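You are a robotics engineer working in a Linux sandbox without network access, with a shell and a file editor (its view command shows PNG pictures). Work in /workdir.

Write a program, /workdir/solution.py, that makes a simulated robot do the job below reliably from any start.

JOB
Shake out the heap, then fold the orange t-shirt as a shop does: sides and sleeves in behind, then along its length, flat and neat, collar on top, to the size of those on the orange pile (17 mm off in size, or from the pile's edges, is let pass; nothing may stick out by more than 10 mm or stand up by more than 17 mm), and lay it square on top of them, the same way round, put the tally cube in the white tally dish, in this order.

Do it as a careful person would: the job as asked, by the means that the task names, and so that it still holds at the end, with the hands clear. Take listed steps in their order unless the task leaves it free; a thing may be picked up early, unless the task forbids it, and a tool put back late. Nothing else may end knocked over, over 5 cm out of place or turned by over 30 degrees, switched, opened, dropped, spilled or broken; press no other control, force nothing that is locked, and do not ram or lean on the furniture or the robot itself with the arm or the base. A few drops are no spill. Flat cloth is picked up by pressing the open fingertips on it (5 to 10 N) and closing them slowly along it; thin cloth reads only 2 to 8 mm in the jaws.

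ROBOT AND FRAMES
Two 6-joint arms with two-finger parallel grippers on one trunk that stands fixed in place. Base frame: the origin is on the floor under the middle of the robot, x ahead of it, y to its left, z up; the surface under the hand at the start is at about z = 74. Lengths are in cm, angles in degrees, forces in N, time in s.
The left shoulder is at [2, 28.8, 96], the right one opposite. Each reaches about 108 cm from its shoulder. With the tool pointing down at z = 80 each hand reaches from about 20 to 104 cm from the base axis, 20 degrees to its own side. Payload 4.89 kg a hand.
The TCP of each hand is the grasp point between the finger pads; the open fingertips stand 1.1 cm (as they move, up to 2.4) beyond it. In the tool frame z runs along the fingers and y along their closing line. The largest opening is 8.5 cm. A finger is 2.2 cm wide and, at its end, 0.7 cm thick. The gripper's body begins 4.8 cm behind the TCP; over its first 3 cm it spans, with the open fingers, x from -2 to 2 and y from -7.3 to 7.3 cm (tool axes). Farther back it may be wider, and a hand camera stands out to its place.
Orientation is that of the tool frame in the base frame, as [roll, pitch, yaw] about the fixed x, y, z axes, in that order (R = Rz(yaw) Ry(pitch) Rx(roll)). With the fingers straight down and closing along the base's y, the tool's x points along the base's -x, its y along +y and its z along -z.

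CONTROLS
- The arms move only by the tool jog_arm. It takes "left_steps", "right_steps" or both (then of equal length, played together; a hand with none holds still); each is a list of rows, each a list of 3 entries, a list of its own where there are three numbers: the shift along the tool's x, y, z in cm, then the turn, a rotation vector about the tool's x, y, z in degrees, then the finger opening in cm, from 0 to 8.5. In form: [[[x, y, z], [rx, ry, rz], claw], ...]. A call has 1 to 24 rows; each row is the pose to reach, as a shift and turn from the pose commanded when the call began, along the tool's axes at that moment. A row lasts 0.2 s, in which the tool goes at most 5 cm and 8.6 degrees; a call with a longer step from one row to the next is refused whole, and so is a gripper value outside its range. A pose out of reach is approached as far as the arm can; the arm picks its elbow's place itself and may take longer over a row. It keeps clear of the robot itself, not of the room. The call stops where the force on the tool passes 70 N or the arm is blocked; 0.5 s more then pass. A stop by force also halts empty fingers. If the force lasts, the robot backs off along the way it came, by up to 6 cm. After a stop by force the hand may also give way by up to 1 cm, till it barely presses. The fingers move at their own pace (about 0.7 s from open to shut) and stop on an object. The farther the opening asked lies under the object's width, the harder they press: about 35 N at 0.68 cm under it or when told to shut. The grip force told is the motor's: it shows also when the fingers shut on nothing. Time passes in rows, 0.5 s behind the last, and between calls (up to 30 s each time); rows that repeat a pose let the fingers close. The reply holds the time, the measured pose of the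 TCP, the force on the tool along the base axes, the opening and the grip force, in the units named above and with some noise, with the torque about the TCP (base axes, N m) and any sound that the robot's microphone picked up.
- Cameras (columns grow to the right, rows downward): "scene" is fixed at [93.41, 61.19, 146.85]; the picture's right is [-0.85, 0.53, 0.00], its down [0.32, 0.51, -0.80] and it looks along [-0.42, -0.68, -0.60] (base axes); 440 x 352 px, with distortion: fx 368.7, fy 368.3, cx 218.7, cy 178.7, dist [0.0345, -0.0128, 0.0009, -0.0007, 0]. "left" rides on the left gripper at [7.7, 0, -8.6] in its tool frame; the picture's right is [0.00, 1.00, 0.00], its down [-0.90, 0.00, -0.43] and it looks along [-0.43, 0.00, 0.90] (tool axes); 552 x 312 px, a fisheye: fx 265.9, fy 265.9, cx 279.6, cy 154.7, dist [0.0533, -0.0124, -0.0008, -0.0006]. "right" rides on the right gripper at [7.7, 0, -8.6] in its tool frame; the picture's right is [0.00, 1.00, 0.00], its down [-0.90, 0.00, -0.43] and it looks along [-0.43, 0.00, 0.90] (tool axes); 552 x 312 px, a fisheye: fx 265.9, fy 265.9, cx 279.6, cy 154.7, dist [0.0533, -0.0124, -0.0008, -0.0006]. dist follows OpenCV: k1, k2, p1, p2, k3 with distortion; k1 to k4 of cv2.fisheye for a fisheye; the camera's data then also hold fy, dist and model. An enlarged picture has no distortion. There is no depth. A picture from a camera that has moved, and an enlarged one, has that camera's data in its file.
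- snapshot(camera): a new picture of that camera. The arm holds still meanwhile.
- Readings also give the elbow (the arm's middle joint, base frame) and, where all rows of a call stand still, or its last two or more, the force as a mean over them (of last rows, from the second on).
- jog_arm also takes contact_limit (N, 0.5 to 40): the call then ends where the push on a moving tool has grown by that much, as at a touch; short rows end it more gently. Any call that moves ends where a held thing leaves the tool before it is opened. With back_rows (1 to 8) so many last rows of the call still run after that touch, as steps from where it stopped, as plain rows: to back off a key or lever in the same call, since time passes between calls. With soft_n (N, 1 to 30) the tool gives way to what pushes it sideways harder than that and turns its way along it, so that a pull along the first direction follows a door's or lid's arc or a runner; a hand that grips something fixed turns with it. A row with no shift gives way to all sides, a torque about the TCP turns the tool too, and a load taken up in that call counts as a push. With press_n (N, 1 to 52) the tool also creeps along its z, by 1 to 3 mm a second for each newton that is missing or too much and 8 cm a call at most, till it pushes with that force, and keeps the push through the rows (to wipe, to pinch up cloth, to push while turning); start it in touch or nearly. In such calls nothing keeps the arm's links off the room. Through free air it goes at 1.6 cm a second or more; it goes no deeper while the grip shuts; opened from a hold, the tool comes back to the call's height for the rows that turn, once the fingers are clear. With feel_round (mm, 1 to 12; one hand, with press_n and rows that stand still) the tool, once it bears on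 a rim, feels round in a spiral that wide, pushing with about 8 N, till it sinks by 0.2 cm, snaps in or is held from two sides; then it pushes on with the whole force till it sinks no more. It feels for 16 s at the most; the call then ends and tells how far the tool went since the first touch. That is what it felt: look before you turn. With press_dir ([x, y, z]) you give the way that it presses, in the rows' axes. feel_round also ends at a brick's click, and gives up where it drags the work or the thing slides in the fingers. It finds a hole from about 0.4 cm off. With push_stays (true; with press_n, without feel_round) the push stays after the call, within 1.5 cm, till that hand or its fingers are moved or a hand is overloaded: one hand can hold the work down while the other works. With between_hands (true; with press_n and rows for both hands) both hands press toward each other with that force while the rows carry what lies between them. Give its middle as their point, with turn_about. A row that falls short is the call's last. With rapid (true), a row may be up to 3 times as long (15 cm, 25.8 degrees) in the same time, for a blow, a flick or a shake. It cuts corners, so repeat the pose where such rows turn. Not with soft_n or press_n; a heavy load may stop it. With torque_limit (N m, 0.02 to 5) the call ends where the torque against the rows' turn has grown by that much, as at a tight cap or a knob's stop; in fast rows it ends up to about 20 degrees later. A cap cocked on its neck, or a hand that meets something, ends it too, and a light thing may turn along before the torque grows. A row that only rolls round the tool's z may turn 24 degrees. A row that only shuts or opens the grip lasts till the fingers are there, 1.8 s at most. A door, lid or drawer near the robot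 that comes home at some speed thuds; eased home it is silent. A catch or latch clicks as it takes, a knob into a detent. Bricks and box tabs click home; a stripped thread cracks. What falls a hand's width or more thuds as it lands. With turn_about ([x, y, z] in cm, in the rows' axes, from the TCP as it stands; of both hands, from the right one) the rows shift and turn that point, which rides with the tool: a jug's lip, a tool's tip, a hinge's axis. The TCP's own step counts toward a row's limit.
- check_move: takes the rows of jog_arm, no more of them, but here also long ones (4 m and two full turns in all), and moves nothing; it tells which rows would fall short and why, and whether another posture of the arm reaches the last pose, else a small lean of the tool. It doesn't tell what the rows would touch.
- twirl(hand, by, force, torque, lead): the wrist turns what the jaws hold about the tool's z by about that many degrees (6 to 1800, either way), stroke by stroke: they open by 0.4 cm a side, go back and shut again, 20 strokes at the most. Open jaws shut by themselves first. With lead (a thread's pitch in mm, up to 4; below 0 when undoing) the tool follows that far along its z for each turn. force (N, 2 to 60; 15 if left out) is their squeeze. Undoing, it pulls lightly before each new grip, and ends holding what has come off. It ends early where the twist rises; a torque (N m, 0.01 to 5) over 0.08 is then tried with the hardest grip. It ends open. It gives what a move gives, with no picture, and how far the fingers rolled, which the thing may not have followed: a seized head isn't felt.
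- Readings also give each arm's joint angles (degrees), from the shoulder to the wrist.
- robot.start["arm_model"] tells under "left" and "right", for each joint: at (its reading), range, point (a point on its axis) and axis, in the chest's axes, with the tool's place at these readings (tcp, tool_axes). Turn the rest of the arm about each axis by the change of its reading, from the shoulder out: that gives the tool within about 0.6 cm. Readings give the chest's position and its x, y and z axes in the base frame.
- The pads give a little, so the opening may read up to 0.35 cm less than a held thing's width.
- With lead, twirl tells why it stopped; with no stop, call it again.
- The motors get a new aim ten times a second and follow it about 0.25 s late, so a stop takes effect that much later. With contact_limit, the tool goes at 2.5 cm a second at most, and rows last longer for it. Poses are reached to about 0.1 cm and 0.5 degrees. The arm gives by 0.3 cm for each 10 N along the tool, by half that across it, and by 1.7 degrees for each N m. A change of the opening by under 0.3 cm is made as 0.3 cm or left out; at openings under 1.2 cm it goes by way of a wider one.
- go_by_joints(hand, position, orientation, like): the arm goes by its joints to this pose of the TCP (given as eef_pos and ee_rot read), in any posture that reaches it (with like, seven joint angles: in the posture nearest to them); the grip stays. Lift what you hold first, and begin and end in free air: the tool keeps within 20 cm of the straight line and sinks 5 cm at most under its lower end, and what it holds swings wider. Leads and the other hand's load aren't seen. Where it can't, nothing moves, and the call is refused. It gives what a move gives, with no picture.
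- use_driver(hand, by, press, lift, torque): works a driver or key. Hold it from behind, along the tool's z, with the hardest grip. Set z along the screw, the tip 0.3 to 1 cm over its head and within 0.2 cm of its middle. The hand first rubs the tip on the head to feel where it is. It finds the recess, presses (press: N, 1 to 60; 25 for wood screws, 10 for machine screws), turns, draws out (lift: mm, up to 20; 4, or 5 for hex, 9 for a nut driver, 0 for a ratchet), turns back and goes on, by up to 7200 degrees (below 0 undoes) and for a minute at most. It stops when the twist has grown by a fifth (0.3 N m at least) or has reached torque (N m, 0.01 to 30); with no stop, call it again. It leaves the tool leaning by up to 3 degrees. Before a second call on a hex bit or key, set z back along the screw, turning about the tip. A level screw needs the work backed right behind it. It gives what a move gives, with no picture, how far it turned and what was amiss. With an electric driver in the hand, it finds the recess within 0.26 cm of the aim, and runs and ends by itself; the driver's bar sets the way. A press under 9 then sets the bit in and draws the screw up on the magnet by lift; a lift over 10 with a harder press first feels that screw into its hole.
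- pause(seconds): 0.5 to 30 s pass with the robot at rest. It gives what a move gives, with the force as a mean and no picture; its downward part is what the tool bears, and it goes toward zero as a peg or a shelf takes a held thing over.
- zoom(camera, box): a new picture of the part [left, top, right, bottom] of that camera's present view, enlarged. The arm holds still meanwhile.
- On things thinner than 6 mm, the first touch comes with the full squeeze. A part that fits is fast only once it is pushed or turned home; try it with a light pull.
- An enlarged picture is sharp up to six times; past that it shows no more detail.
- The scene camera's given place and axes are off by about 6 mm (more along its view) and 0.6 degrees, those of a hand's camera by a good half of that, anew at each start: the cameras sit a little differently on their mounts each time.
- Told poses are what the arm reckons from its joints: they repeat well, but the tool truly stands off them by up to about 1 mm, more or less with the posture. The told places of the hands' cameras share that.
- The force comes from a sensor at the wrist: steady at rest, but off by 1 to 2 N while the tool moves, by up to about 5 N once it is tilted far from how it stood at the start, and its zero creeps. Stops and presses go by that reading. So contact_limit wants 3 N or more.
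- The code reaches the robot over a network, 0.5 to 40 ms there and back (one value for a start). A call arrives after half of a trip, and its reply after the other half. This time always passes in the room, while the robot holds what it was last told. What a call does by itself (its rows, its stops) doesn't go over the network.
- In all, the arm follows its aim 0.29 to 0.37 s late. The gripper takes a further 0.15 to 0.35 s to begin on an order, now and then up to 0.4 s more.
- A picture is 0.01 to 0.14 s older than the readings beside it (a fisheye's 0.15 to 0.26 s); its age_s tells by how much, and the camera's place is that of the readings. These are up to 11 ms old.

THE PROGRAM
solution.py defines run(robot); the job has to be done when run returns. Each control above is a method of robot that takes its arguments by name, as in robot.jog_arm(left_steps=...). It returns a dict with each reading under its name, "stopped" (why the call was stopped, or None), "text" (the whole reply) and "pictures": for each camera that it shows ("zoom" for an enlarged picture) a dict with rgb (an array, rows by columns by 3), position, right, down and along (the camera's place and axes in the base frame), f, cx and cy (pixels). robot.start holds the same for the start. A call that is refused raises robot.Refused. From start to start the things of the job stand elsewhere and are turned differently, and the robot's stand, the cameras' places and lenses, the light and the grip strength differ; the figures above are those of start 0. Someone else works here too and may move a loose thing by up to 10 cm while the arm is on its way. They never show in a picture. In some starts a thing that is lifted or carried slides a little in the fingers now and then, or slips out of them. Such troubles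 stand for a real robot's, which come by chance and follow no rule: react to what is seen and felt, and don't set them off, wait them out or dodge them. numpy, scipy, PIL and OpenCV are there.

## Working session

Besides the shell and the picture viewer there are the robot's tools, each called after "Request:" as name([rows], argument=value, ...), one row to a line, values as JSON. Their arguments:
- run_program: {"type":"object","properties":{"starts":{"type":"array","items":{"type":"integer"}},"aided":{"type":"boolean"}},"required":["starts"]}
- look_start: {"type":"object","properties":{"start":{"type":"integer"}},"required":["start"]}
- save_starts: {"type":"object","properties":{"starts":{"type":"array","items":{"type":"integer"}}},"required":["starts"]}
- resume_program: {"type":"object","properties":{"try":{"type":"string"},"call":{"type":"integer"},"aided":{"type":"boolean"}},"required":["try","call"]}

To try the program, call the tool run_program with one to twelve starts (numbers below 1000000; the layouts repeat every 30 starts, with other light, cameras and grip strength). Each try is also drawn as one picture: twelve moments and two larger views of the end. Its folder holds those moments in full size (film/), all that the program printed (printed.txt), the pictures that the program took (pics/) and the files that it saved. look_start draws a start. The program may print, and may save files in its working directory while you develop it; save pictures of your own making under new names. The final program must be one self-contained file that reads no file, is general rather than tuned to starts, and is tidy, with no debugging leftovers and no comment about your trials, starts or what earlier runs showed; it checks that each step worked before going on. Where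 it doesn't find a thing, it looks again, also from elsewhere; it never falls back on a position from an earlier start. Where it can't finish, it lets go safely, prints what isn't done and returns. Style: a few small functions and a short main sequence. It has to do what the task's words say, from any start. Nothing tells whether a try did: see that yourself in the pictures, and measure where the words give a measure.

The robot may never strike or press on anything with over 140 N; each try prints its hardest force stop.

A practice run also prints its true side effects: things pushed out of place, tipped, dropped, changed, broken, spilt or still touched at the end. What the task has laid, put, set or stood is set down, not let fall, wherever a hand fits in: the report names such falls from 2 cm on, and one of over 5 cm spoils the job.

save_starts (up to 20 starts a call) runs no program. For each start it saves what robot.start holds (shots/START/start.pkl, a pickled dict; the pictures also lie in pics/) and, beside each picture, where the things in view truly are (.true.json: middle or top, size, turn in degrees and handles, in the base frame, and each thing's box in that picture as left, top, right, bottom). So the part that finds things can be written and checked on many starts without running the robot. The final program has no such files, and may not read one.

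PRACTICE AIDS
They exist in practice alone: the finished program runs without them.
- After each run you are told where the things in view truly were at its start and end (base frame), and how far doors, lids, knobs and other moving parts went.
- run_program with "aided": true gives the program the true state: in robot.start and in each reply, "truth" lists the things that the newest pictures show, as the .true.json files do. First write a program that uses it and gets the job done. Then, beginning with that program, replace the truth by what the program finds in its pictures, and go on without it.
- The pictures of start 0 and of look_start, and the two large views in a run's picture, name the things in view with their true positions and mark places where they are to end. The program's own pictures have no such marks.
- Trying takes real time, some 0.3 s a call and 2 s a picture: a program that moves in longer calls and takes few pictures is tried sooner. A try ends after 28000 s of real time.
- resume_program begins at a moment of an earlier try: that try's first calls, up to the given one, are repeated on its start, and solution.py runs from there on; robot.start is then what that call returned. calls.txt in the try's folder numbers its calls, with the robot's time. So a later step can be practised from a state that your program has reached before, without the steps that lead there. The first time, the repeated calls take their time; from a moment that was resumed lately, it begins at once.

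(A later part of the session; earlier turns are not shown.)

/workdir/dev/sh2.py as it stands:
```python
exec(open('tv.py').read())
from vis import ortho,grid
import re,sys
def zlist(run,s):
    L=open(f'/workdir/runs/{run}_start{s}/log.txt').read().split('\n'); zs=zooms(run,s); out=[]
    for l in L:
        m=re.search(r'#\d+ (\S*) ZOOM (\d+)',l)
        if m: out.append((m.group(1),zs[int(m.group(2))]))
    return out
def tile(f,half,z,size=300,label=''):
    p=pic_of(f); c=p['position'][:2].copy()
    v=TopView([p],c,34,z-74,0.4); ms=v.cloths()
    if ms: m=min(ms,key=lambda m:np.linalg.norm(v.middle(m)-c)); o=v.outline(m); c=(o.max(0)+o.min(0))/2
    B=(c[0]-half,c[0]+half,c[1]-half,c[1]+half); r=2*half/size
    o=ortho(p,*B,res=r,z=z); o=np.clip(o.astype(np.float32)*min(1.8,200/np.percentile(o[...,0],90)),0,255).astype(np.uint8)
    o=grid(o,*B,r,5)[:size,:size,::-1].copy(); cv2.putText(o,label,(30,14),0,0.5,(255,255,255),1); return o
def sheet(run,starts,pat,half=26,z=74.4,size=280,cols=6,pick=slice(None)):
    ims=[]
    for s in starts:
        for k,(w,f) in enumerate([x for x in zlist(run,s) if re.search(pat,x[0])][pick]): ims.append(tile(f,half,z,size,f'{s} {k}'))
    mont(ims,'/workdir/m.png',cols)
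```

```bash
cd /workdir/dev && cat sight.py hem.py spy.py; cat t.py | head -80; cat fin.py
```

```text
class TopView:
    """Pictures redrawn as a map of the level `height` above the table, with colours taken relative to the wood."""

    def __init__(self, pictures, centre, half, height=0.4, cell=0.15):
        self.origin, self.cell = np.asarray(centre, float) - half, cell
        self.xy = self.origin + cell * np.moveaxis(np.indices((np.ones(2) * 2 * half / cell).astype(int)), 0, -1)
        nearest = np.argmin([np.linalg.norm(self.xy - p['position'][:2], axis=-1) for p in pictures], axis=0)
        self.red, self.yellow, self.light = np.choose(nearest, [self.colours(p, height) for p in pictures])
        self.orange = ndimage.binary_opening((self.red > 0.125) & (self.light > -2.0), iterations=round(0.3 / cell))
        washed_out = (self.red < -0.16) & (self.yellow > -0.12) & (self.light > 0.45)
        self.print = ndimage.binary_opening((self.red < -0.06) & (self.yellow > 0.2) | washed_out, iterations=round(0.3 / cell))

    def colours(self, picture, height):
        """Redness, yellowness and lightness over those of the wood, which is the least red of the browns round the map's middle."""
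        ray = np.dstack([self.xy, np.full(self.xy.shape[:2], TABLE + height)]) - picture['position']
        scale = picture['f'] / np.maximum(ray @ picture['along'], 1e-3)
        u, v = ray @ picture['right'] * scale + picture['cx'], ray @ picture['down'] * scale + picture['cy']
        r, g, b = np.log(np.moveaxis(cv2.GaussianBlur(picture['rgb'].astype(np.float32), (0, 0), 1.0) + 4, -1, 0))
        red, yellow, light = (cv2.remap(c, np.float32(u), np.float32(v), cv2.INTER_LINEAR, borderValue=-3.0) for c in (r - g, g - b, g))
        brown = (red > 0.03) & (yellow > 0.2) & (np.linalg.norm(self.xy - self.xy.mean((0, 1)), axis=-1) < 32)
        brown &= abs(yellow - (np.median(yellow[brown]) if brown.any() else 0)) < 0.2
        counts, edges = np.histogram(red[brown], 50, (0.0, 1.0))
        counts = ndimage.gaussian_filter1d(counts.astype(float), 1.5)
        peak = np.flatnonzero((counts == ndimage.maximum_filter1d(counts, 9)) & (counts >= 0.2 * counts.max()))[0]
        wood = brown & (abs(red - edges[peak] - 0.01) < 0.05)
        return [c - (np.median(c[wood]) if wood.any() else 1.0) for c in (red, yellow, light)]

    def area(self, mask):
        return mask.sum() * self.cell ** 2

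    def middle(self, mask):
        return self.xy[mask].mean(0)

    def blobs(self, mask, least, most=np.inf):
        labels, _ = ndimage.label(mask)
        areas = np.bincount(labels.ravel()) * self.cell ** 2
        return [ndimage.binary_fill_holes(labels == k) for k in range(1, len(areas)) if least < areas[k] < most]

    def outline(self, mask):
        contours, _ = cv2.findContours(mask.astype(np.uint8), cv2.RETR_EXTERNAL, cv2.CHAIN_APPROX_NONE)
        return self.origin + self.cell * max(contours, key=len)[:, 0, ::-1]

    def sample(self, image, xy):
        return ndimage.map_coordinates(image, np.moveaxis((xy - self.origin) / self.cell, -1, 0), order=1, mode='nearest')

    def depth(self, mask):
        return (ndimage.distance_transform_edt(mask) - ndimage.distance_transform_edt(~mask)) * self.cell

    def cloths(self, where=True):
        return self.blobs(ndimage.binary_closing(self.orange | self.print, iterations=2) & where, 150)


def find_table(view):
    wood = (view.red > -0.1) & (view.yellow > -0.35)
    top = max(view.blobs(ndimage.binary_opening(wood, iterations=4), 500), key=np.sum, default=None)
    if top is None:
        return None
    xs, ys = view.xy[top.sum(1) > 0.5 * top.sum(1).max(), 0, 0], view.xy[0, top.sum(0) > 0.5 * top.sum(0).max(), 1]
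    return np.array([[xs.min(), ys.min()], [xs.max(), ys.max()]])


def find_cube(view, table):
    spots = [m for m in view.blobs(view.orange & (view.red > 0.28), 2.5, 25)
             if np.all(abs(view.middle(m) - table.mean(0)) < np.ptp(table, axis=0) / 2)
             and np.median(view.red[ndimage.binary_dilation(m, iterations=round(2 / view.cell)) & ~m]) < 0.12]
    if not spots:
        return None
    cube = max(spots, key=lambda m: view.red[m].mean())
    return view.middle(cube), cv2.minAreaRect(view.outline(cube).astype(np.float32))[2]


def find_dish(view, radius=5.5):
    pale = ((view.red < -0.13) & (view.yellow < -0.2) & (view.light > -0.4)).astype(np.float32)
    wood = (abs(view.red) < 0.1).astype(np.float32)
    steps = np.arange(-round(9 / view.cell), round(9 / view.cell) + 1) * view.cell
    r = np.hypot(*np.meshgrid(steps, steps))
    disc, ring = np.float32(r < radius), np.float32((r > radius) & (r < radius + 3))
    score = cv2.filter2D(pale, -1, disc / disc.sum()) + cv2.filter2D(wood, -1, ring / ring.sum())
    return (view.xy[np.unravel_index(score.argmax(), score.shape)], radius) if score.max() > 1.4 else None


def fit_box(outline, up):
    """Middle, lengthwise direction, length and width of a folded shirt; its sides give the direction."""
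    up = heading(wrap(cv2.minAreaRect(outline.astype(np.float32))[2], angle(up), 90))
    for _ in range(2):
        u, n = outline @ up, outline @ left_of(up)
        u, n = u - (u.max() + u.min()) / 2, n - (n.max() + n.min()) / 2
        sides = [(abs(u) < 0.7 * u.max()) & (s * n > 0.5 * n.max()) for s in (1, -1)]
        up = unit(up + np.mean([np.polyfit(u[side], n[side], 1)[0] for side in sides]) * left_of(up))
    u, n = outline @ up, outline @ left_of(up)
    left, right = (np.median(n[side]) for side in sides)
    low, high = np.percentile(u, [3, 99])
    return Box((low + high) / 2 * up + (left + right) / 2 * left_of(up), up, high - low, left - right)


def squareness(view, mask):
    return view.area(mask) / np.prod(cv2.minAreaRect(view.outline(mask).astype(np.float32))[1])


def find_pile(view):
    piles = [m for m in view.cloths() if view.area(m & view.print) > 35 and squareness(view, m) > 0.8 and view.area(m) < 750]
    if not piles:
        return None
    pile = max(piles, key=lambda m: squareness(view, m))
    return fit_box(view.outline(pile), view.middle(pile) - view.middle(pile & view.print))


def find_shirt(view, pile):
    offset = view.xy - pile.middle
    on_pile = (abs(offset @ pile.up) < pile.length / 2 + 2) & (abs(offset @ left_of(pile.up)) < pile.width / 2 + 2)
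    shirt = max(view.cloths(~on_pile), key=np.sum, default=None)
    return None if shirt is None else (view.middle(shirt), view, shirt)


def far_ends(outline, ignored):
    """The two points that lie farthest apart, left one first, not counting the way along `ignored`."""
    hull = cv2.convexHull(outline.astype(np.float32))[:, 0]
    flat = hull - np.outer(hull @ ignored, ignored)
    gaps = np.linalg.norm(flat[:, None] - flat, axis=-1)
    ends = hull[list(np.unravel_index(gaps.argmax(), gaps.shape))].astype(float)
    return ends[np.argsort(-ends[:, 1])]


def fit_hem(view, mask, up=(1, 0), width=32.0, depth=18.0):
    inside = view.depth(mask)
    along, across = np.linspace(0, depth, 10), np.linspace(-width / 2, width / 2, 17)
    edge = np.vstack([np.c_[0 * across, across], np.c_[along, 0 * along + width / 2], np.c_[along, 0 * along - width / 2]])
    normal = np.vstack([[(1, 0)] * 17, [(0, -1)] * 10, [(0, 1)] * 10])

    def misfit(middle, deg):
        axes = np.array([heading(deg), left_of(heading(deg))])
        on = view.sample(inside, middle[..., None, :] + edge @ axes)
        within = view.sample(inside, middle[..., None, :] + (edge + 2 * normal) @ axes)
        beyond = view.sample(inside, middle[..., None, :] + (edge - 3 * normal) @ axes)
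        return (np.minimum(np.abs(on), 3) + np.clip(-within, 0, 3) + 2 * np.clip(beyond + 0.5, 0, 3)).mean(-1)

    outline = view.outline(mask)[::6]
    turns = angle(up) + np.arange(-50.0, 51, 5)
    table = np.array([misfit(outline, deg) for deg in turns])
    turn, spot = np.unravel_index(table.argmin(), table.shape)
    start = np.append(outline[spot], turns[turn])
    best = optimize.minimize(lambda p: misfit(p[:2], p[2]), start, method='Nelder-Mead',
                             options=dict(initial_simplex=np.vstack([start, start + np.diag([1.0, 1.0, 3.0])]), xatol=0.05, fatol=0.005))
    return best.x[:2], heading(best.x[2]), best.fun


def hem_corners(view, mask, middle, up):
    outline = view.outline(mask)
    outline = outline[(outline - middle) @ up < 10]
    return [outline[np.argmax(outline @ (s * left_of(up) - up))] for s in (1, -1)]


def fit_body(view, mask, hem, up, last):
    """The shirt as a box that starts at the middle of the hem; its sides up to `last` give direction and width."""
    u, n = np.array([up, left_of(up)]) @ (view.outline(mask) - hem).T
    steps = np.arange(4.0, min(last, u.max() - 2), 2.0)
    left, right = np.array([(n[abs(u - k) < 0.6].max(), n[abs(u - k) < 0.6].min()) for k in steps]).T
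    slope, shift = np.polyfit(steps, (left + right) / 2, 1)
    hem, up = hem + shift * left_of(up), unit(up + slope * left_of(up))
    u, n = np.array([up, left_of(up)]) @ (view.outline(mask) - hem).T
    low = np.median(u[(abs(n) < 7) & (u < u.mean())])
    return Box(hem + low * up, up, u[abs(n) < 8].max() - low, np.median(left - right))




import sys, time, inspect, traceback, builtins
T0 = time.time()
def fmt(x):
    if isinstance(x, (np.ndarray, float)): return str(np.round(x, 2).tolist())
    if isinstance(x, tuple): return '(' + ' '.join(map(fmt, x)) + ')'
    return str(x)
def log(*a):
    with open('log.txt', 'a') as f: f.write(f'[{time.time()-T0:4.0f}] ' + ' '.join(map(fmt, a)) + '\n')
def print(*a):
    log('PRINT', *a, traceback.format_exc()[-700:] if sys.exc_info()[0] not in (None, Failed) else ''); builtins.print(*a)
def where():
    return '/'.join([f.function for f in inspect.stack(0)[::-1] if f.frame.f_globals is globals() and f.function not in ('where', 'run', 'move', 'jog_arm', 'zoom', 'wrapped', '<lambda>', 'look', 'picture', 'go_alone', 'go_together', '<genexpr>', 'attempt', 'fold_and_stack', 'see', '<listcomp>', '__init__')])
class Spy:
    def __init__(s, robot): s.robot, s.start, s.Refused, s.n, s.z = robot, robot.start, robot.Refused, 0, 0
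    def jog_arm(s, **k):
        L = s.robot.jog_arm(**k); s.n += 1
        log(f'#{s.n}', where(), 't', L['t'], *[f"{h[0]} {np.round(read_pose(h, L)[:6], 1).tolist()} F{L[h+'_contact_force']} w{L[h+'_width']}" for h in HANDS if h + '_steps' in k], 'STOP ' + L['stopped'] if L['stopped'] else '',
            *['NOTE ' + x.replace('out of reach, approached as far as the arm can', 'OOR') for x in L['text'].split('\n') if 'reach' in x or 'clear' in x or 'sound' in x])
        return L
    def zoom(s, **k):
        L = s.robot.zoom(**k); s.n += 1
        log(f'#{s.n}', where(), 'ZOOM', s.z, *[str([t[q] for q in ('own_corners', 'neck', 'top_z', 'lies_open') + ('centre', 'corners') * ('overhang' in where() or 'put_pile' in where())]).replace(' ', '') for t in L.get('truth', []) if t['name'] == 'orange t-shirt'],
            *[(t['centre'], t['yaw']) for t in L.get('truth', []) if t['name'].startswith('folded') and 'pile' in where() + 'pile' * ('overhang' in where())])
        s.z += 1
        return L
    def __getattr__(s, name): return getattr(s.robot, name)
def spied(name):
    f = globals()[name]
    def wrapped(*a, **k):
        r = f(*a, **k); log('  =', name, *[x for x in (r if isinstance(r, tuple) else [r]) if not isinstance(x, TopView) and np.size(x) < 9]); return r
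    globals()[name] = wrapped
for _n in SPIED if 'SPIED' in globals() else ('fit_box', 'fit_body', 'fit_hem', 'far_ends', 'find_cube', 'find_dish', 'overhang', 'shift_into_reach', 'unmoved'):
    if _n in globals(): spied(_n)
_run = run
def run(robot):
    try: _run(Spy(robot))
    except Exception: log('CRASH', traceback.format_exc()); builtins.print('CRASH')
_calibrate = calibrate
def calibrate(arms, hand, *a):
    _calibrate(arms, hand, *a); log('  = camera_error', hand, arms.camera_error[hand])
_tally = tally
def tally(arms, room):
    if room.pushed_along: overhang(arms, room.pile)
    _tally(arms, room)
import sys, runpy, glob, time, os, inspect, re
from mock import *
g=runpy.run_path('/workdir/solution.py')
if os.path.exists('log.txt'): os.remove('log.txt')
run,s=('017',24)
zs=sorted(glob.glob(f'/workdir/runs/{run}_start{s}/pics/*zoom.png'))
Z=[(m.group(1),zs[int(m.group(2))]) for m in re.finditer(r'#\d+ (\S*) ZOOM (\d+)',open(f'/workdir/runs/{run}_start{s}/log.txt').read())]
count={}
def zoom(camera,box):
    F=[f.function for f in inspect.stack(0)]
    for key,pat in (('survey','survey'),('unmoved','heap_ends'),('heap_ends','heap_ends'),('spread','spread'),('see_packet','see_packet'),('fold','fold/see_shirt'),('move_pile','move_pile'),('see_pile','make_room'),('overhang','overhang'),('see_dish','see_dish'),('see_cube','see_cube'),('stereo','overhang')):
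        if key in F:
            c=[f for w,f in Z if pat in w]; k=count[key]=count.get(key,-1)+1
            return dict(pictures=dict(zoom=pic_of(c[k%2 if key=='survey' else min(k,len(c)-1)])))
    raise Exception(F)
m=Mock(s,[]); m.zoom=zoom; m.start['pictures']['scene']['position']=np.array(json.load(open(f'/workdir/shots/{sys.argv[1] if sys.argv[1:] else s}/pics/000_scene.json'))['position'])
_j=m.jog_arm
def jog(**k):
    r=_j(**k); F=[f.function for f in inspect.stack(0)]
    for h in ('left','right'):
        if r[h+'_width']<=0.3: r[h+'_width']=2.5 if 'move_cube' in F else 0.6
    return r
m.jog_arm=jog
g['run'](m); print(m.t)
import re,sys,numpy as np
np.set_printoptions(precision=1,suppress=True,linewidth=200)
run=sys.argv[1]; A=[]
for s in sys.argv[2:]:
    L=open(f'/workdir/runs/{run}_start{s}/log.txt').read().split('\n'); pk=[]; out=None
    for i,l in enumerate(L):
        if 'see_packet' in l and 'ZOOM' in l and 'fit_box' in L[i+1]: pk.append('x'.join('%.1f'%float(x) for x in L[i+1].split()[-2:]))
        if 'ZOOM' in l and re.search('overhang|inspect',l):
            T=sorted([(eval(a),float(b)) for a,b in re.findall(r'\((\[[^\]]*\]) (-?[\d.]+)\)',l)],key=lambda t:-t[0][2])
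            m=re.search(r'ZOOM \d+ (\[\S*\])',l)
            if not T or not m: continue
            own,nk,top,op,ce,C=eval(m.group(1))
            c=np.array(T[0][0][:2]); a=np.radians(T[0][1]+90); R=np.array([[np.cos(a),np.sin(a)],[-np.sin(a),np.cos(a)]])
            C=(np.array(C)[:,:2]-c)@R.T; near,far=C[C[:,0]<0],C[C[:,0]>0]; lf,rt=C[C[:,1]>0],C[C[:,1]<0]
            near,far=near[np.argsort(-near[:,1])],far[np.argsort(-far[:,1])]
            v=np.r_[near.ravel(),far.ravel(),R@(np.array(nk[:2])-c),R@(np.array(ce[:2])-c),top]
            out=f'near {near.ravel()} far {far.ravel()} nk {R@(np.array(nk[:2])-c)} mid {R@(np.array(ce[:2])-c)} top {top}'
    if out: A.append(v)
    print(s,*pk,out)
print(np.mean(A,0),np.std(A,0),sep='\n')
```

Request:
run_program(starts=[1226,1228,1213,1208,1206,1218,1217,1200,1205,1207,1229,1220], aided=true)

```text
start 1226: the program ran to its end; ended at 332 s after 188 calls; force stops 0; side effects: none; picture: runs/031_start1226/film.png
truly, at the start (base frame, cm): orange t-shirt middle [40.2, -28.3, 77.2], its own corners (two of the hem, then the upper outer ends) [[47.3, -24.7, 74.1], [41.0, -28.4, 74.1], [31.8, -21.1, 74.1], [48.3, -33.2, 74.1]], the middle of its top edge [31.6, -29.5, 74.5], 20% lying open; tally cube middle [33.9, 0.2, 75.2], turned 60.0 degrees; white tally dish top [63.7, -93.3, 74.3], turned -14.0 degrees; folded orange t-shirt middle [34.4, -77.4, 77.1], turned -86.0 degrees; folded orange t-shirt middle [35.7, -76.7, 75.0], turned -88.0 degrees
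truly, at the end (base frame, cm): orange t-shirt middle [34.1, -77.1, 79.5], its own corners (two of the hem, then the upper outer ends) [[39.1, -69.9, 78.7], [40.4, -81.7, 78.6], [39.7, -82.6, 79.0], [35.5, -73.3, 79.9]], the middle of its top edge [46.9, -77.1, 78.3], 30% lying open; tally cube middle [63.4, -93.4, 75.9], turned 60.0 degrees; white tally dish top [63.7, -93.3, 74.3], turned -14.0 degrees; white tally dish middle [63.7, -93.3, 75.7], turned -14.0 degrees

start 1228: the program ran to its end; ended at 335 s after 155 calls; force stops 0; side effects: none; picture: runs/031_start1228/film.png
truly, at the start (base frame, cm): orange t-shirt middle [51.9, 22.2, 77.2], its own corners (two of the hem, then the upper outer ends) [[59.7, 23.6, 74.1], [52.6, 21.9, 74.1], [45.8, 31.5, 74.1], [58.3, 15.2, 74.1]], the middle of its top edge [43.3, 23.5, 74.5], 21% lying open; tally cube middle [42.1, 50.3, 75.2], turned 66.0 degrees; white tally dish top [66.4, -47.6, 74.3], turned -3.0 degrees; folded orange t-shirt middle [44.8, -26.0, 77.1], turned -90.0 degrees; folded orange t-shirt middle [45.8, -25.7, 75.0], turned -93.0 degrees
truly, at the end (base frame, cm): orange t-shirt middle [43.4, -26.0, 79.5], its own corners (two of the hem, then the upper outer ends) [[51.9, -21.0, 78.7], [49.3, -29.8, 78.6], [47.4, -31.8, 79.7], [45.9, -21.4, 79.4]], the middle of its top edge [55.8, -25.5, 78.3], 29% lying open; tally cube middle [65.9, -47.7, 75.9], turned 72.0 degrees; white tally dish top [66.4, -47.6, 74.3], turned -3.0 degrees; white tally dish middle [66.4, -47.6, 75.7], turned -3.0 degrees; folded orange t-shirt middle [44.8, -26.0, 77.1], turned -90.0 degrees; folded orange t-shirt middle [45.8, -25.7, 75.0], turned -93.0 degrees

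start 1213: the program ran to its end; ended at 604 s after 287 calls; force stops 0; side effects: none; picture: runs/031_start1213/film.png
truly, at the start (base frame, cm): orange t-shirt middle [70.1, 59.1, 77.2], its own corners (two of the hem, then the upper outer ends) [[77.9, 57.6, 74.1], [70.7, 58.5, 74.1], [67.7, 69.8, 74.1], [73.6, 50.3, 74.1]], the middle of its top edge [62.5, 63.2, 74.5], 21% lying open; tally cube middle [64.1, 88.2, 75.2], turned 99.0 degrees; white tally dish top [84.1, -9.0, 74.3], turned 17.0 degrees; folded orange t-shirt middle [71.6, 12.3, 77.1], turned -90.0 degrees; folded orange t-shirt middle [72.6, 12.6, 75.0], turned -93.0 degrees; white tally dish middle [84.1, -9.0, 75.7], turned 17.0 degrees
truly, at the end (base frame, cm): orange t-shirt middle [67.5, 12.4, 79.4], its own corners (two of the hem, then the upper outer ends) [[74.8, 15.6, 78.6], [74.6, 8.5, 79.3], [70.8, 8.5, 79.8], [73.2, 8.8, 79.7]], the middle of its top edge [80.3, 12.5, 78.3], 29% lying open; tally cube middle [58.3, 28.4, 75.2], turned 96.0 degrees; white tally dish top [84.1, -9.0, 74.3], turned 17.0 degrees; folded orange t-shirt middle [69.0, 12.0, 77.1], turned -89.0 degrees; folded orange t-shirt middle [69.7, 12.2, 75.0], turned -91.0 degrees
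Starting again: the hands did not get to the cloth
Not done: putting the cube in the dish (the cube is not in the dish)

start 1208: the program ran to its end; ended at 363 s after 157 calls; force stops 0; side effects: none; picture: runs/031_start1208/film.png
truly, at the start (base frame, cm): orange t-shirt middle [67.3, 43.8, 77.2], its own corners (two of the hem, then the upper outer ends) [[75.1, 45.5, 74.1], [68.1, 43.6, 74.1], [61.0, 52.9, 74.1], [73.9, 37.1, 74.1]], the middle of its top edge [58.7, 44.8, 74.5], 21% lying open; tally cube middle [53.9, 70.8, 75.2], turned 94.0 degrees; white tally dish top [80.0, -14.7, 74.3], turned -29.0 degrees; folded orange t-shirt middle [56.6, 1.0, 77.1], turned -97.0 degrees; folded orange t-shirt middle [57.6, 0.6, 75.0], turned -99.0 degrees
truly, at the end (base frame, cm): orange t-shirt middle [55.1, 0.4, 79.5], its own corners (two of the hem, then the upper outer ends) [[62.0, 4.8, 78.8], [61.0, -4.0, 78.4], [60.3, -5.3, 79.2], [56.9, 2.9, 79.6]], the middle of its top edge [68.0, -0.6, 78.3], 30% lying open; tally cube middle [79.8, -14.8, 75.9], turned 90.0 degrees; white tally dish top [80.0, -14.7, 74.3], turned -29.0 degrees; white tally dish middle [80.0, -14.7, 75.7], turned -29.0 degrees; folded orange t-shirt middle [56.7, 0.8, 77.1], turned -91.0 degrees; folded orange t-shirt middle [57.6, 0.4, 75.0], turned -95.0 degrees

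start 1206: the program ran to its end; ended at 342 s after 161 calls; force stops 0; side effects: none; picture: runs/031_start1206/film.png
truly, at the start (base frame, cm): orange t-shirt middle [44.2, 8.8, 77.2], its own corners (two of the hem, then the upper outer ends) [[52.1, 9.0, 74.1], [44.8, 8.4, 74.1], [39.6, 18.8, 74.1], [49.4, 0.9, 74.1]], the middle of its top edge [35.9, 11.3, 74.5], 20% lying open; tally cube middle [34.6, 43.8, 75.2], turned 89.0 degrees; white tally dish top [59.1, -50.0, 74.3], turned -1.0 degrees; folded orange t-shirt middle [41.3, -29.3, 77.1], turned -70.0 degrees; folded orange t-shirt middle [42.2, -28.3, 75.0], turned -73.0 degrees
truly, at the end (base frame, cm): orange t-shirt middle [38.5, -29.3, 79.5], its own corners (two of the hem, then the upper outer ends) [[44.7, -23.3, 78.9], [48.1, -30.6, 79.3], [44.8, -33.0, 79.3], [36.6, -26.3, 79.3]], the middle of its top edge [49.5, -24.5, 78.3], 28% lying open; tally cube middle [59.0, -50.1, 75.9], turned 90.0 degrees; white tally dish top [59.1, -50.1, 74.3], turned -1.0 degrees; white tally dish middle [59.1, -50.1, 75.7], turned -1.0 degrees; folded orange t-shirt middle [40.3, -28.9, 77.1], turned -72.0 degrees; folded orange t-shirt middle [41.1, -28.4, 75.0], turned -73.0 degrees

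start 1218: the program ran to its end; ended at 310 s after 154 calls; force stops 0; side effects: none; picture: runs/031_start1218/film.png
truly, at the start (base frame, cm): orange t-shirt middle [48.6, 14.8, 77.2], its own corners (two of the hem, then the upper outer ends) [[56.5, 14.8, 74.1], [49.2, 14.4, 74.1], [44.1, 24.9, 74.1], [53.7, 6.8, 74.1]], the middle of its top edge [40.3, 17.4, 74.5], 21% lying open; tally cube middle [37.3, 39.6, 75.2], turned 70.0 degrees; white tally dish top [63.3, -47.0, 74.3], turned 32.0 degrees; folded orange t-shirt middle [37.1, -36.2, 77.1], turned -81.0 degrees; white tally dish middle [63.3, -47.0, 75.7], turned 32.0 degrees; folded orange t-shirt middle [38.2, -35.0, 75.0], turned -83.0 degrees
truly, at the end (base frame, cm): orange t-shirt middle [34.4, -35.9, 79.4], its own corners (two of the hem, then the upper outer ends) [[43.3, -30.3, 78.9], [40.6, -39.1, 79.6], [40.7, -41.1, 79.1], [35.6, -31.3, 79.1]], the middle of its top edge [46.8, -34.0, 78.3], 30% lying open; tally cube middle [62.9, -47.3, 75.9], turned 68.0 degrees; white tally dish top [63.4, -47.0, 74.3], turned 32.0 degrees; white tally dish middle [63.4, -47.0, 75.7], turned 32.0 degrees; folded orange t-shirt middle [36.1, -35.6, 77.1], turned -82.0 degrees; folded orange t-shirt middle [37.3, -34.9, 75.0], turned -84.0 degrees

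start 1217: the program ran to its end; ended at 309 s after 136 calls; force stops 0; side effects: none; picture: runs/031_start1217/film.png
truly, at the start (base frame, cm): orange t-shirt middle [54.7, 37.4, 77.2], its own corners (two of the hem, then the upper outer ends) [[61.7, 41.1, 74.1], [55.5, 37.4, 74.1], [46.1, 44.4, 74.1], [62.9, 32.7, 74.1]], the middle of its top edge [46.2, 36.0, 74.5], 20% lying open; tally cube middle [44.6, 62.0, 75.2], turned 68.0 degrees; white tally dish top [72.2, -32.9, 74.3], turned -17.0 degrees; folded orange t-shirt middle [58.0, -11.1, 77.1], turned -110.0 degrees; folded orange t-shirt middle [58.9, -10.8, 75.0], turned -113.0 degrees
truly, at the end (base frame, cm): orange t-shirt middle [57.3, -10.4, 79.5], its own corners (two of the hem, then the upper outer ends) [[64.5, -8.0, 79.7], [62.7, -17.2, 79.0], [58.9, -15.8, 79.9], [60.9, -6.3, 80.1]], the middle of its top edge [69.5, -13.8, 78.0], 30% lying open; tally cube middle [72.0, -33.0, 75.9], turned 68.0 degrees; white tally dish top [72.2, -32.9, 74.3], turned -17.0 degrees; white tally dish middle [72.2, -32.9, 75.7], turned -17.0 degrees; folded orange t-shirt middle [58.0, -11.1, 77.1], turned -110.0 degrees; folded orange t-shirt middle [58.9, -10.8, 75.0], turned -113.0 degrees

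start 1200: the program ran to its end; ended at 318 s after 141 calls; force stops 0; side effects: none; picture: runs/031_start1200/film.png
truly, at the start (base frame, cm): orange t-shirt middle [58.0, -6.3, 77.2], its own corners (two of the hem, then the upper outer ends) [[65.9, -5.5, 74.1], [58.7, -6.7, 74.1], [52.6, 3.3, 74.1], [63.9, -13.7, 74.1]], the middle of its top edge [49.6, -4.5, 74.5], 21% lying open; tally cube middle [59.5, 24.7, 75.2], turned 75.0 degrees; white tally dish top [77.8, -71.4, 74.3], turned -6.0 degrees; folded orange t-shirt middle [64.3, -48.4, 77.1], turned -110.0 degrees; folded orange t-shirt middle [65.3, -48.1, 75.0], turned -112.0 degrees; white tally dish middle [77.8, -71.4, 75.7], turned -6.0 degrees
truly, at the end (base frame, cm): orange t-shirt middle [62.4, -47.1, 79.4], its own corners (two of the hem, then the upper outer ends) [[72.6, -45.9, 78.6], [67.6, -54.6, 78.6], [63.3, -54.0, 79.5], [64.2, -45.3, 79.2]], the middle of its top edge [73.7, -51.2, 78.3], 29% lying open; tally cube middle [77.6, -71.6, 75.9], turned 74.0 degrees; white tally dish top [77.8, -71.4, 74.3], turned -6.0 degrees; white tally dish middle [77.8, -71.4, 75.7], turned -6.0 degrees; folded orange t-shirt middle [64.4, -47.5, 77.1], turned -111.0 degrees; folded orange t-shirt middle [64.9, -47.7, 75.0], turned -113.0 degrees

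start 1205: the program ran to its end; ended at 317 s after 145 calls; force stops 0; side effects: none; picture: runs/031_start1205/film.png
truly, at the start (base frame, cm): orange t-shirt middle [47.2, 6.9, 77.2], its own corners (two of the hem, then the upper outer ends) [[54.8, 9.0, 74.1], [47.9, 6.7, 74.1], [40.3, 15.6, 74.1], [54.1, 0.5, 74.1]], the middle of its top edge [38.6, 7.4, 74.5], 21% lying open; tally cube middle [44.9, 40.8, 75.2], turned 119.0 degrees; white tally dish top [71.8, -47.6, 74.3], turned -18.0 degrees; folded orange t-shirt middle [45.5, -32.0, 77.1], turned -79.0 degrees; folded orange t-shirt middle [46.6, -30.8, 75.0], turned -82.0 degrees
truly, at the end (base frame, cm): orange t-shirt middle [43.6, -32.1, 79.5], its own corners (two of the hem, then the upper outer ends) [[51.3, -26.2, 78.3], [52.5, -34.9, 78.6], [47.6, -37.7, 80.1], [44.1, -29.3, 78.8]], the middle of its top edge [54.9, -28.2, 78.3], 27% lying open; tally cube middle [71.7, -47.9, 75.9], turned 116.0 degrees; white tally dish top [71.8, -47.6, 74.3], turned -18.0 degrees; white tally dish middle [71.8, -47.6, 75.7], turned -18.0 degrees; folded orange t-shirt middle [45.5, -32.0, 77.1], turned -79.0 degrees

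start 1207: the program ran to its end; ended at 298 s after 135 calls; force stops 0; side effects: none; picture: runs/031_start1207/film.png
truly, at the start (base frame, cm): orange t-shirt middle [54.4, 17.3, 77.2], its own corners (two of the hem, then the upper outer ends) [[61.9, 14.8, 74.1], [54.9, 16.7, 74.1], [53.5, 28.4, 74.1], [56.6, 8.2, 74.1]], the middle of its top edge [47.5, 22.6, 74.5], 21% lying open; tally cube middle [40.0, 50.3, 75.2], turned 101.0 degrees; white tally dish top [66.4, -46.1, 74.3], turned 8.0 degrees; folded orange t-shirt middle [46.6, -26.0, 77.1], turned -98.0 degrees; folded orange t-shirt middle [47.6, -26.3, 75.0], turned -100.0 degrees
truly, at the end (base frame, cm): orange t-shirt middle [44.9, -25.8, 79.4], its own corners (two of the hem, then the upper outer ends) [[53.0, -22.8, 78.6], [52.7, -30.7, 78.6], [48.3, -31.5, 80.0], [46.8, -21.2, 79.7]], the middle of its top edge [56.9, -28.4, 78.3], 28% lying open; tally cube middle [66.5, -46.1, 75.9], turned 104.0 degrees; white tally dish top [66.5, -46.1, 74.3], turned 8.0 degrees; white tally dish middle [66.5, -46.1, 75.7], turned 8.0 degrees; folded orange t-shirt middle [46.6, -26.0, 77.1], turned -98.0 degrees; folded orange t-shirt middle [47.6, -26.3, 75.0], turned -100.0 degrees

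start 1229: the program ran to its end; ended at 308 s after 135 calls; force stops 0; side effects: none; picture: runs/031_start1229/film.png
truly, at the start (base frame, cm): orange t-shirt middle [58.8, 20.2, 77.2], its own corners (two of the hem, then the upper outer ends) [[66.2, 17.3, 74.1], [59.3, 19.6, 74.1], [58.5, 31.2, 74.1], [60.6, 10.9, 74.1]], the middle of its top edge [52.2, 25.7, 74.5], 20% lying open; tally cube middle [48.8, 52.4, 75.2], turned 76.0 degrees; white tally dish top [66.9, -44.2, 74.3], turned 18.0 degrees; folded orange t-shirt middle [51.1, -19.3, 77.1], turned -69.0 degrees; folded orange t-shirt middle [52.0, -18.4, 75.0], turned -72.0 degrees; white tally dish middle [66.9, -44.2, 75.7], turned 18.0 degrees
truly, at the end (base frame, cm): orange t-shirt middle [50.3, -19.7, 79.5], its own corners (two of the hem, then the upper outer ends) [[56.9, -12.3, 78.6], [57.8, -21.4, 79.3], [55.1, -25.6, 80.1], [50.7, -15.4, 79.0]], the middle of its top edge [61.9, -16.0, 78.3], 29% lying open; tally cube middle [66.8, -44.4, 75.9], turned 76.0 degrees; white tally dish top [66.9, -44.2, 74.3], turned 18.0 degrees; white tally dish middle [66.9, -44.2, 75.7], turned 18.0 degrees; folded orange t-shirt middle [51.1, -19.3, 77.1], turned -69.0 degrees; folded orange t-shirt middle [52.0, -18.4, 75.0], turned -72.0 degrees

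start 1220: the program ran to its end; ended at 365 s after 172 calls; force stops 0; side effects: none; picture: runs/031_start1220/film.png
truly, at the start (base frame, cm): orange t-shirt middle [83.5, 9.3, 77.2], its own corners (two of the hem, then the upper outer ends) [[91.3, 8.5, 74.1], [84.1, 8.8, 74.1], [80.2, 19.9, 74.1], [87.6, 0.8, 74.1]], the middle of its top edge [75.6, 12.9, 74.5], 20% lying open; tally cube middle [69.7, 37.2, 75.2], turned 76.0 degrees; white tally dish top [95.2, -49.9, 74.3], turned 12.0 degrees; folded orange t-shirt middle [71.1, -42.0, 77.1], turned -106.0 degrees; folded orange t-shirt middle [72.0, -42.0, 75.0], turned -109.0 degrees
truly, at the end (base frame, cm): orange t-shirt middle [68.8, -40.7, 79.4], its own corners (two of the hem, then the upper outer ends) [[78.9, -40.9, 78.7], [72.8, -45.9, 78.6], [72.4, -50.0, 78.3], [72.2, -43.3, 80.0]], the middle of its top edge [80.8, -44.3, 78.3], 30% lying open; tally cube middle [95.7, -50.0, 75.9], turned 72.0 degrees; white tally dish top [95.2, -49.9, 74.3], turned 12.0 degrees; white tally dish middle [95.2, -49.9, 75.7], turned 12.0 degrees; folded orange t-shirt middle [70.6, -41.3, 77.1], turned -108.0 degrees; folded orange t-shirt middle [71.3, -41.4, 75.0], turned -109.0 degrees
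```

```bash
cd /workdir/dev; S="1226 1228 1213 1208 1206 1218 1217 1200 1205 1207 1229 1220"; python3 fin.py 031 $S; python3 ev.py 031 $S; grep -h -E "unmoved|overhang |camera_error" ../runs/031_start*/log.txt | grep '=' | awk '{printf "%s ", $0; if (NR%6==0) print ""}' | sed 's/\[ *[0-9]*\]//g' | tr -s ' '
```

```text
1226 22.9x18.7 22.4x18.7 near [-12.4   7.8 -11.6  -8.1] far [10.   7.1  9.7 -8.9] nk [10.6 -0.8] mid [-2.2  0.1] top 81.9
1228 22.6x18.4 22.1x17.6 near [-10.2   8.7 -11.2  -8.4] far [ 9.  10.4 11.2 -8.1] nk [11.   0.5] mid [-1.4  0. ] top 81.3
1213 22.7x17.4 21.6x17.4 near [-11.2   8.7 -10.6  -8.2] far [ 9.5 10.  11.9 -6.6] nk [11.3  0.3] mid [-1.5  0.4] top 81.5
1208 23.1x17.7 22.4x17.7 near [-10.9   8.7 -11.4  -8.7] far [10.3  8.7 11.2 -8.9] nk [11.3 -1.2] mid [-1.6 -0.4] top 81.3
1206 22.1x18.2 21.7x17.6 near [-11.9   8.6 -10.2  -8.6] far [ 8.8  9.2 11.  -7.3] nk [10.1  1.3] mid [-1.8  0.2] top 81.5
1218 22.1x17.9 22.0x17.6 near [-11.5   8.3 -12.   -8.9] far [ 9.1  9.9 10.9 -7.8] nk [10.8  0.1] mid [-1.7 -0.1] top 81.2
1217 22.6x17.9 22.1x17.6 near [-11.    8.7 -10.   -9.2] far [10.3 10.1 12.4 -6.3] nk [11.7  1.4] mid [-0.9  0.4] top 81.2
1200 22.2x18.3 22.1x18.2 near [-11.7   7.9 -11.4  -8.7] far [ 8.3  9.7 10.  -9. ] nk [10.  -0.1] mid [-2.  -0.3] top 81.3
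1205 22.0x17.1 21.2x17.0 near [-11.5   7.7 -10.3  -8.4] far [ 7.9 10.  10.7 -6.8] nk [10.   1.9] mid [-1.9  0.3] top 81.4
1207 22.1x17.4 21.6x17.3 near [-11.2   8.2 -11.   -8.4] far [ 8.9  8.9 10.7 -8.6] nk [10.5 -0.9] mid [-1.7 -0. ] top 81.3
1229 21.9x17.4 21.5x17.4 near [-10.4   8.5 -10.7  -8.2] far [10.6  9.1 10.1 -9.4] nk [11.3 -0.8] mid [-0.9 -0.1] top 81.7
1220 21.7x19.5 21.8x19.5 near [-10.7   9.7 -12.   -9. ] far [ 8.6 10.6 10.4 -7.5] nk [10.6  0.3] mid [-1.9  0. ] top 81.2
[-11.2   8.5 -11.   -8.6   9.3   9.5  10.8  -7.9  10.8   0.2  -1.6   0.   81.4]
[0.6 0.5 0.6 0.3 0.8 0.9 0.7 1.  0.5 1.  0.4 0.3 0.2]
 = camera_error left [-0.03, 0.16, 0.16] = camera_error right [-0.22, 0.3, -0.24] = unmoved 0.92 = unmoved 0.97 = overhang 1.9 = overhang 0.3 
 = camera_error left [0.42, 0.29, 0.39] = camera_error right [-0.64, 0.4, 0.01] = unmoved 0.94 = unmoved 0.96 = overhang 1.41 = camera_error left [-0.18, 0.16, 0.23] 
 = camera_error right [0.0, 0.18, -0.19] = unmoved 0.95 = unmoved 0.97 = overhang 1.26 = overhang 0.29 = camera_error left [-0.28, -0.46, 0.24] 
 = camera_error right [0.05, 0.05, -0.01] = unmoved 0.96 = unmoved 0.98 = overhang 1.35 = camera_error left [-0.48, -0.25, 0.5] = camera_error right [0.06, -0.58, 0.24] 
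 = unmoved 0.98 = unmoved 0.97 = overhang 1.8 = overhang 0.31 = camera_error left [-0.2, -0.06, 0.06] = camera_error right [-0.41, 0.44, -0.34] 
 = unmoved 0.95 = unmoved 0.94 = unmoved 0.78 = unmoved 0.72 = unmoved 0.91 = unmoved 0.98 
 = overhang 1.43 = overhang 0.24 = camera_error left [0.12, 0.05, 0.09] = camera_error right [-0.6, -0.15, -0.17] = unmoved 0.94 = unmoved 0.94 
 = overhang 1.54 = camera_error left [0.21, -0.27, 0.37] = camera_error right [0.12, -0.14, -0.08] = unmoved 0.95 = unmoved 0.97 = overhang 1.82 
 = overhang 0.38 = camera_error left [-0.07, -0.15, 0.33] = camera_error right [0.07, -0.25, 0.63] = unmoved 0.97 = unmoved 0.96 = overhang 2.02 
 = overhang 0.36 = camera_error left [0.43, 0.02, 0.11] = camera_error right [-0.48, 0.15, -0.41] = unmoved 0.92 = unmoved 0.97 = overhang 2.19 
 = overhang 0.44 = camera_error left [0.29, 0.09, 0.41] = camera_error right [-0.12, 0.03, 0.1] = unmoved 0.95 = unmoved 0.98 = overhang 1.66 
 = camera_error left [0.83, -0.2, 0.16] = camera_error right [-0.49, 0.3, 0.26] = unmoved 0.96 = unmoved 0.96 = overhang 1.42 
```

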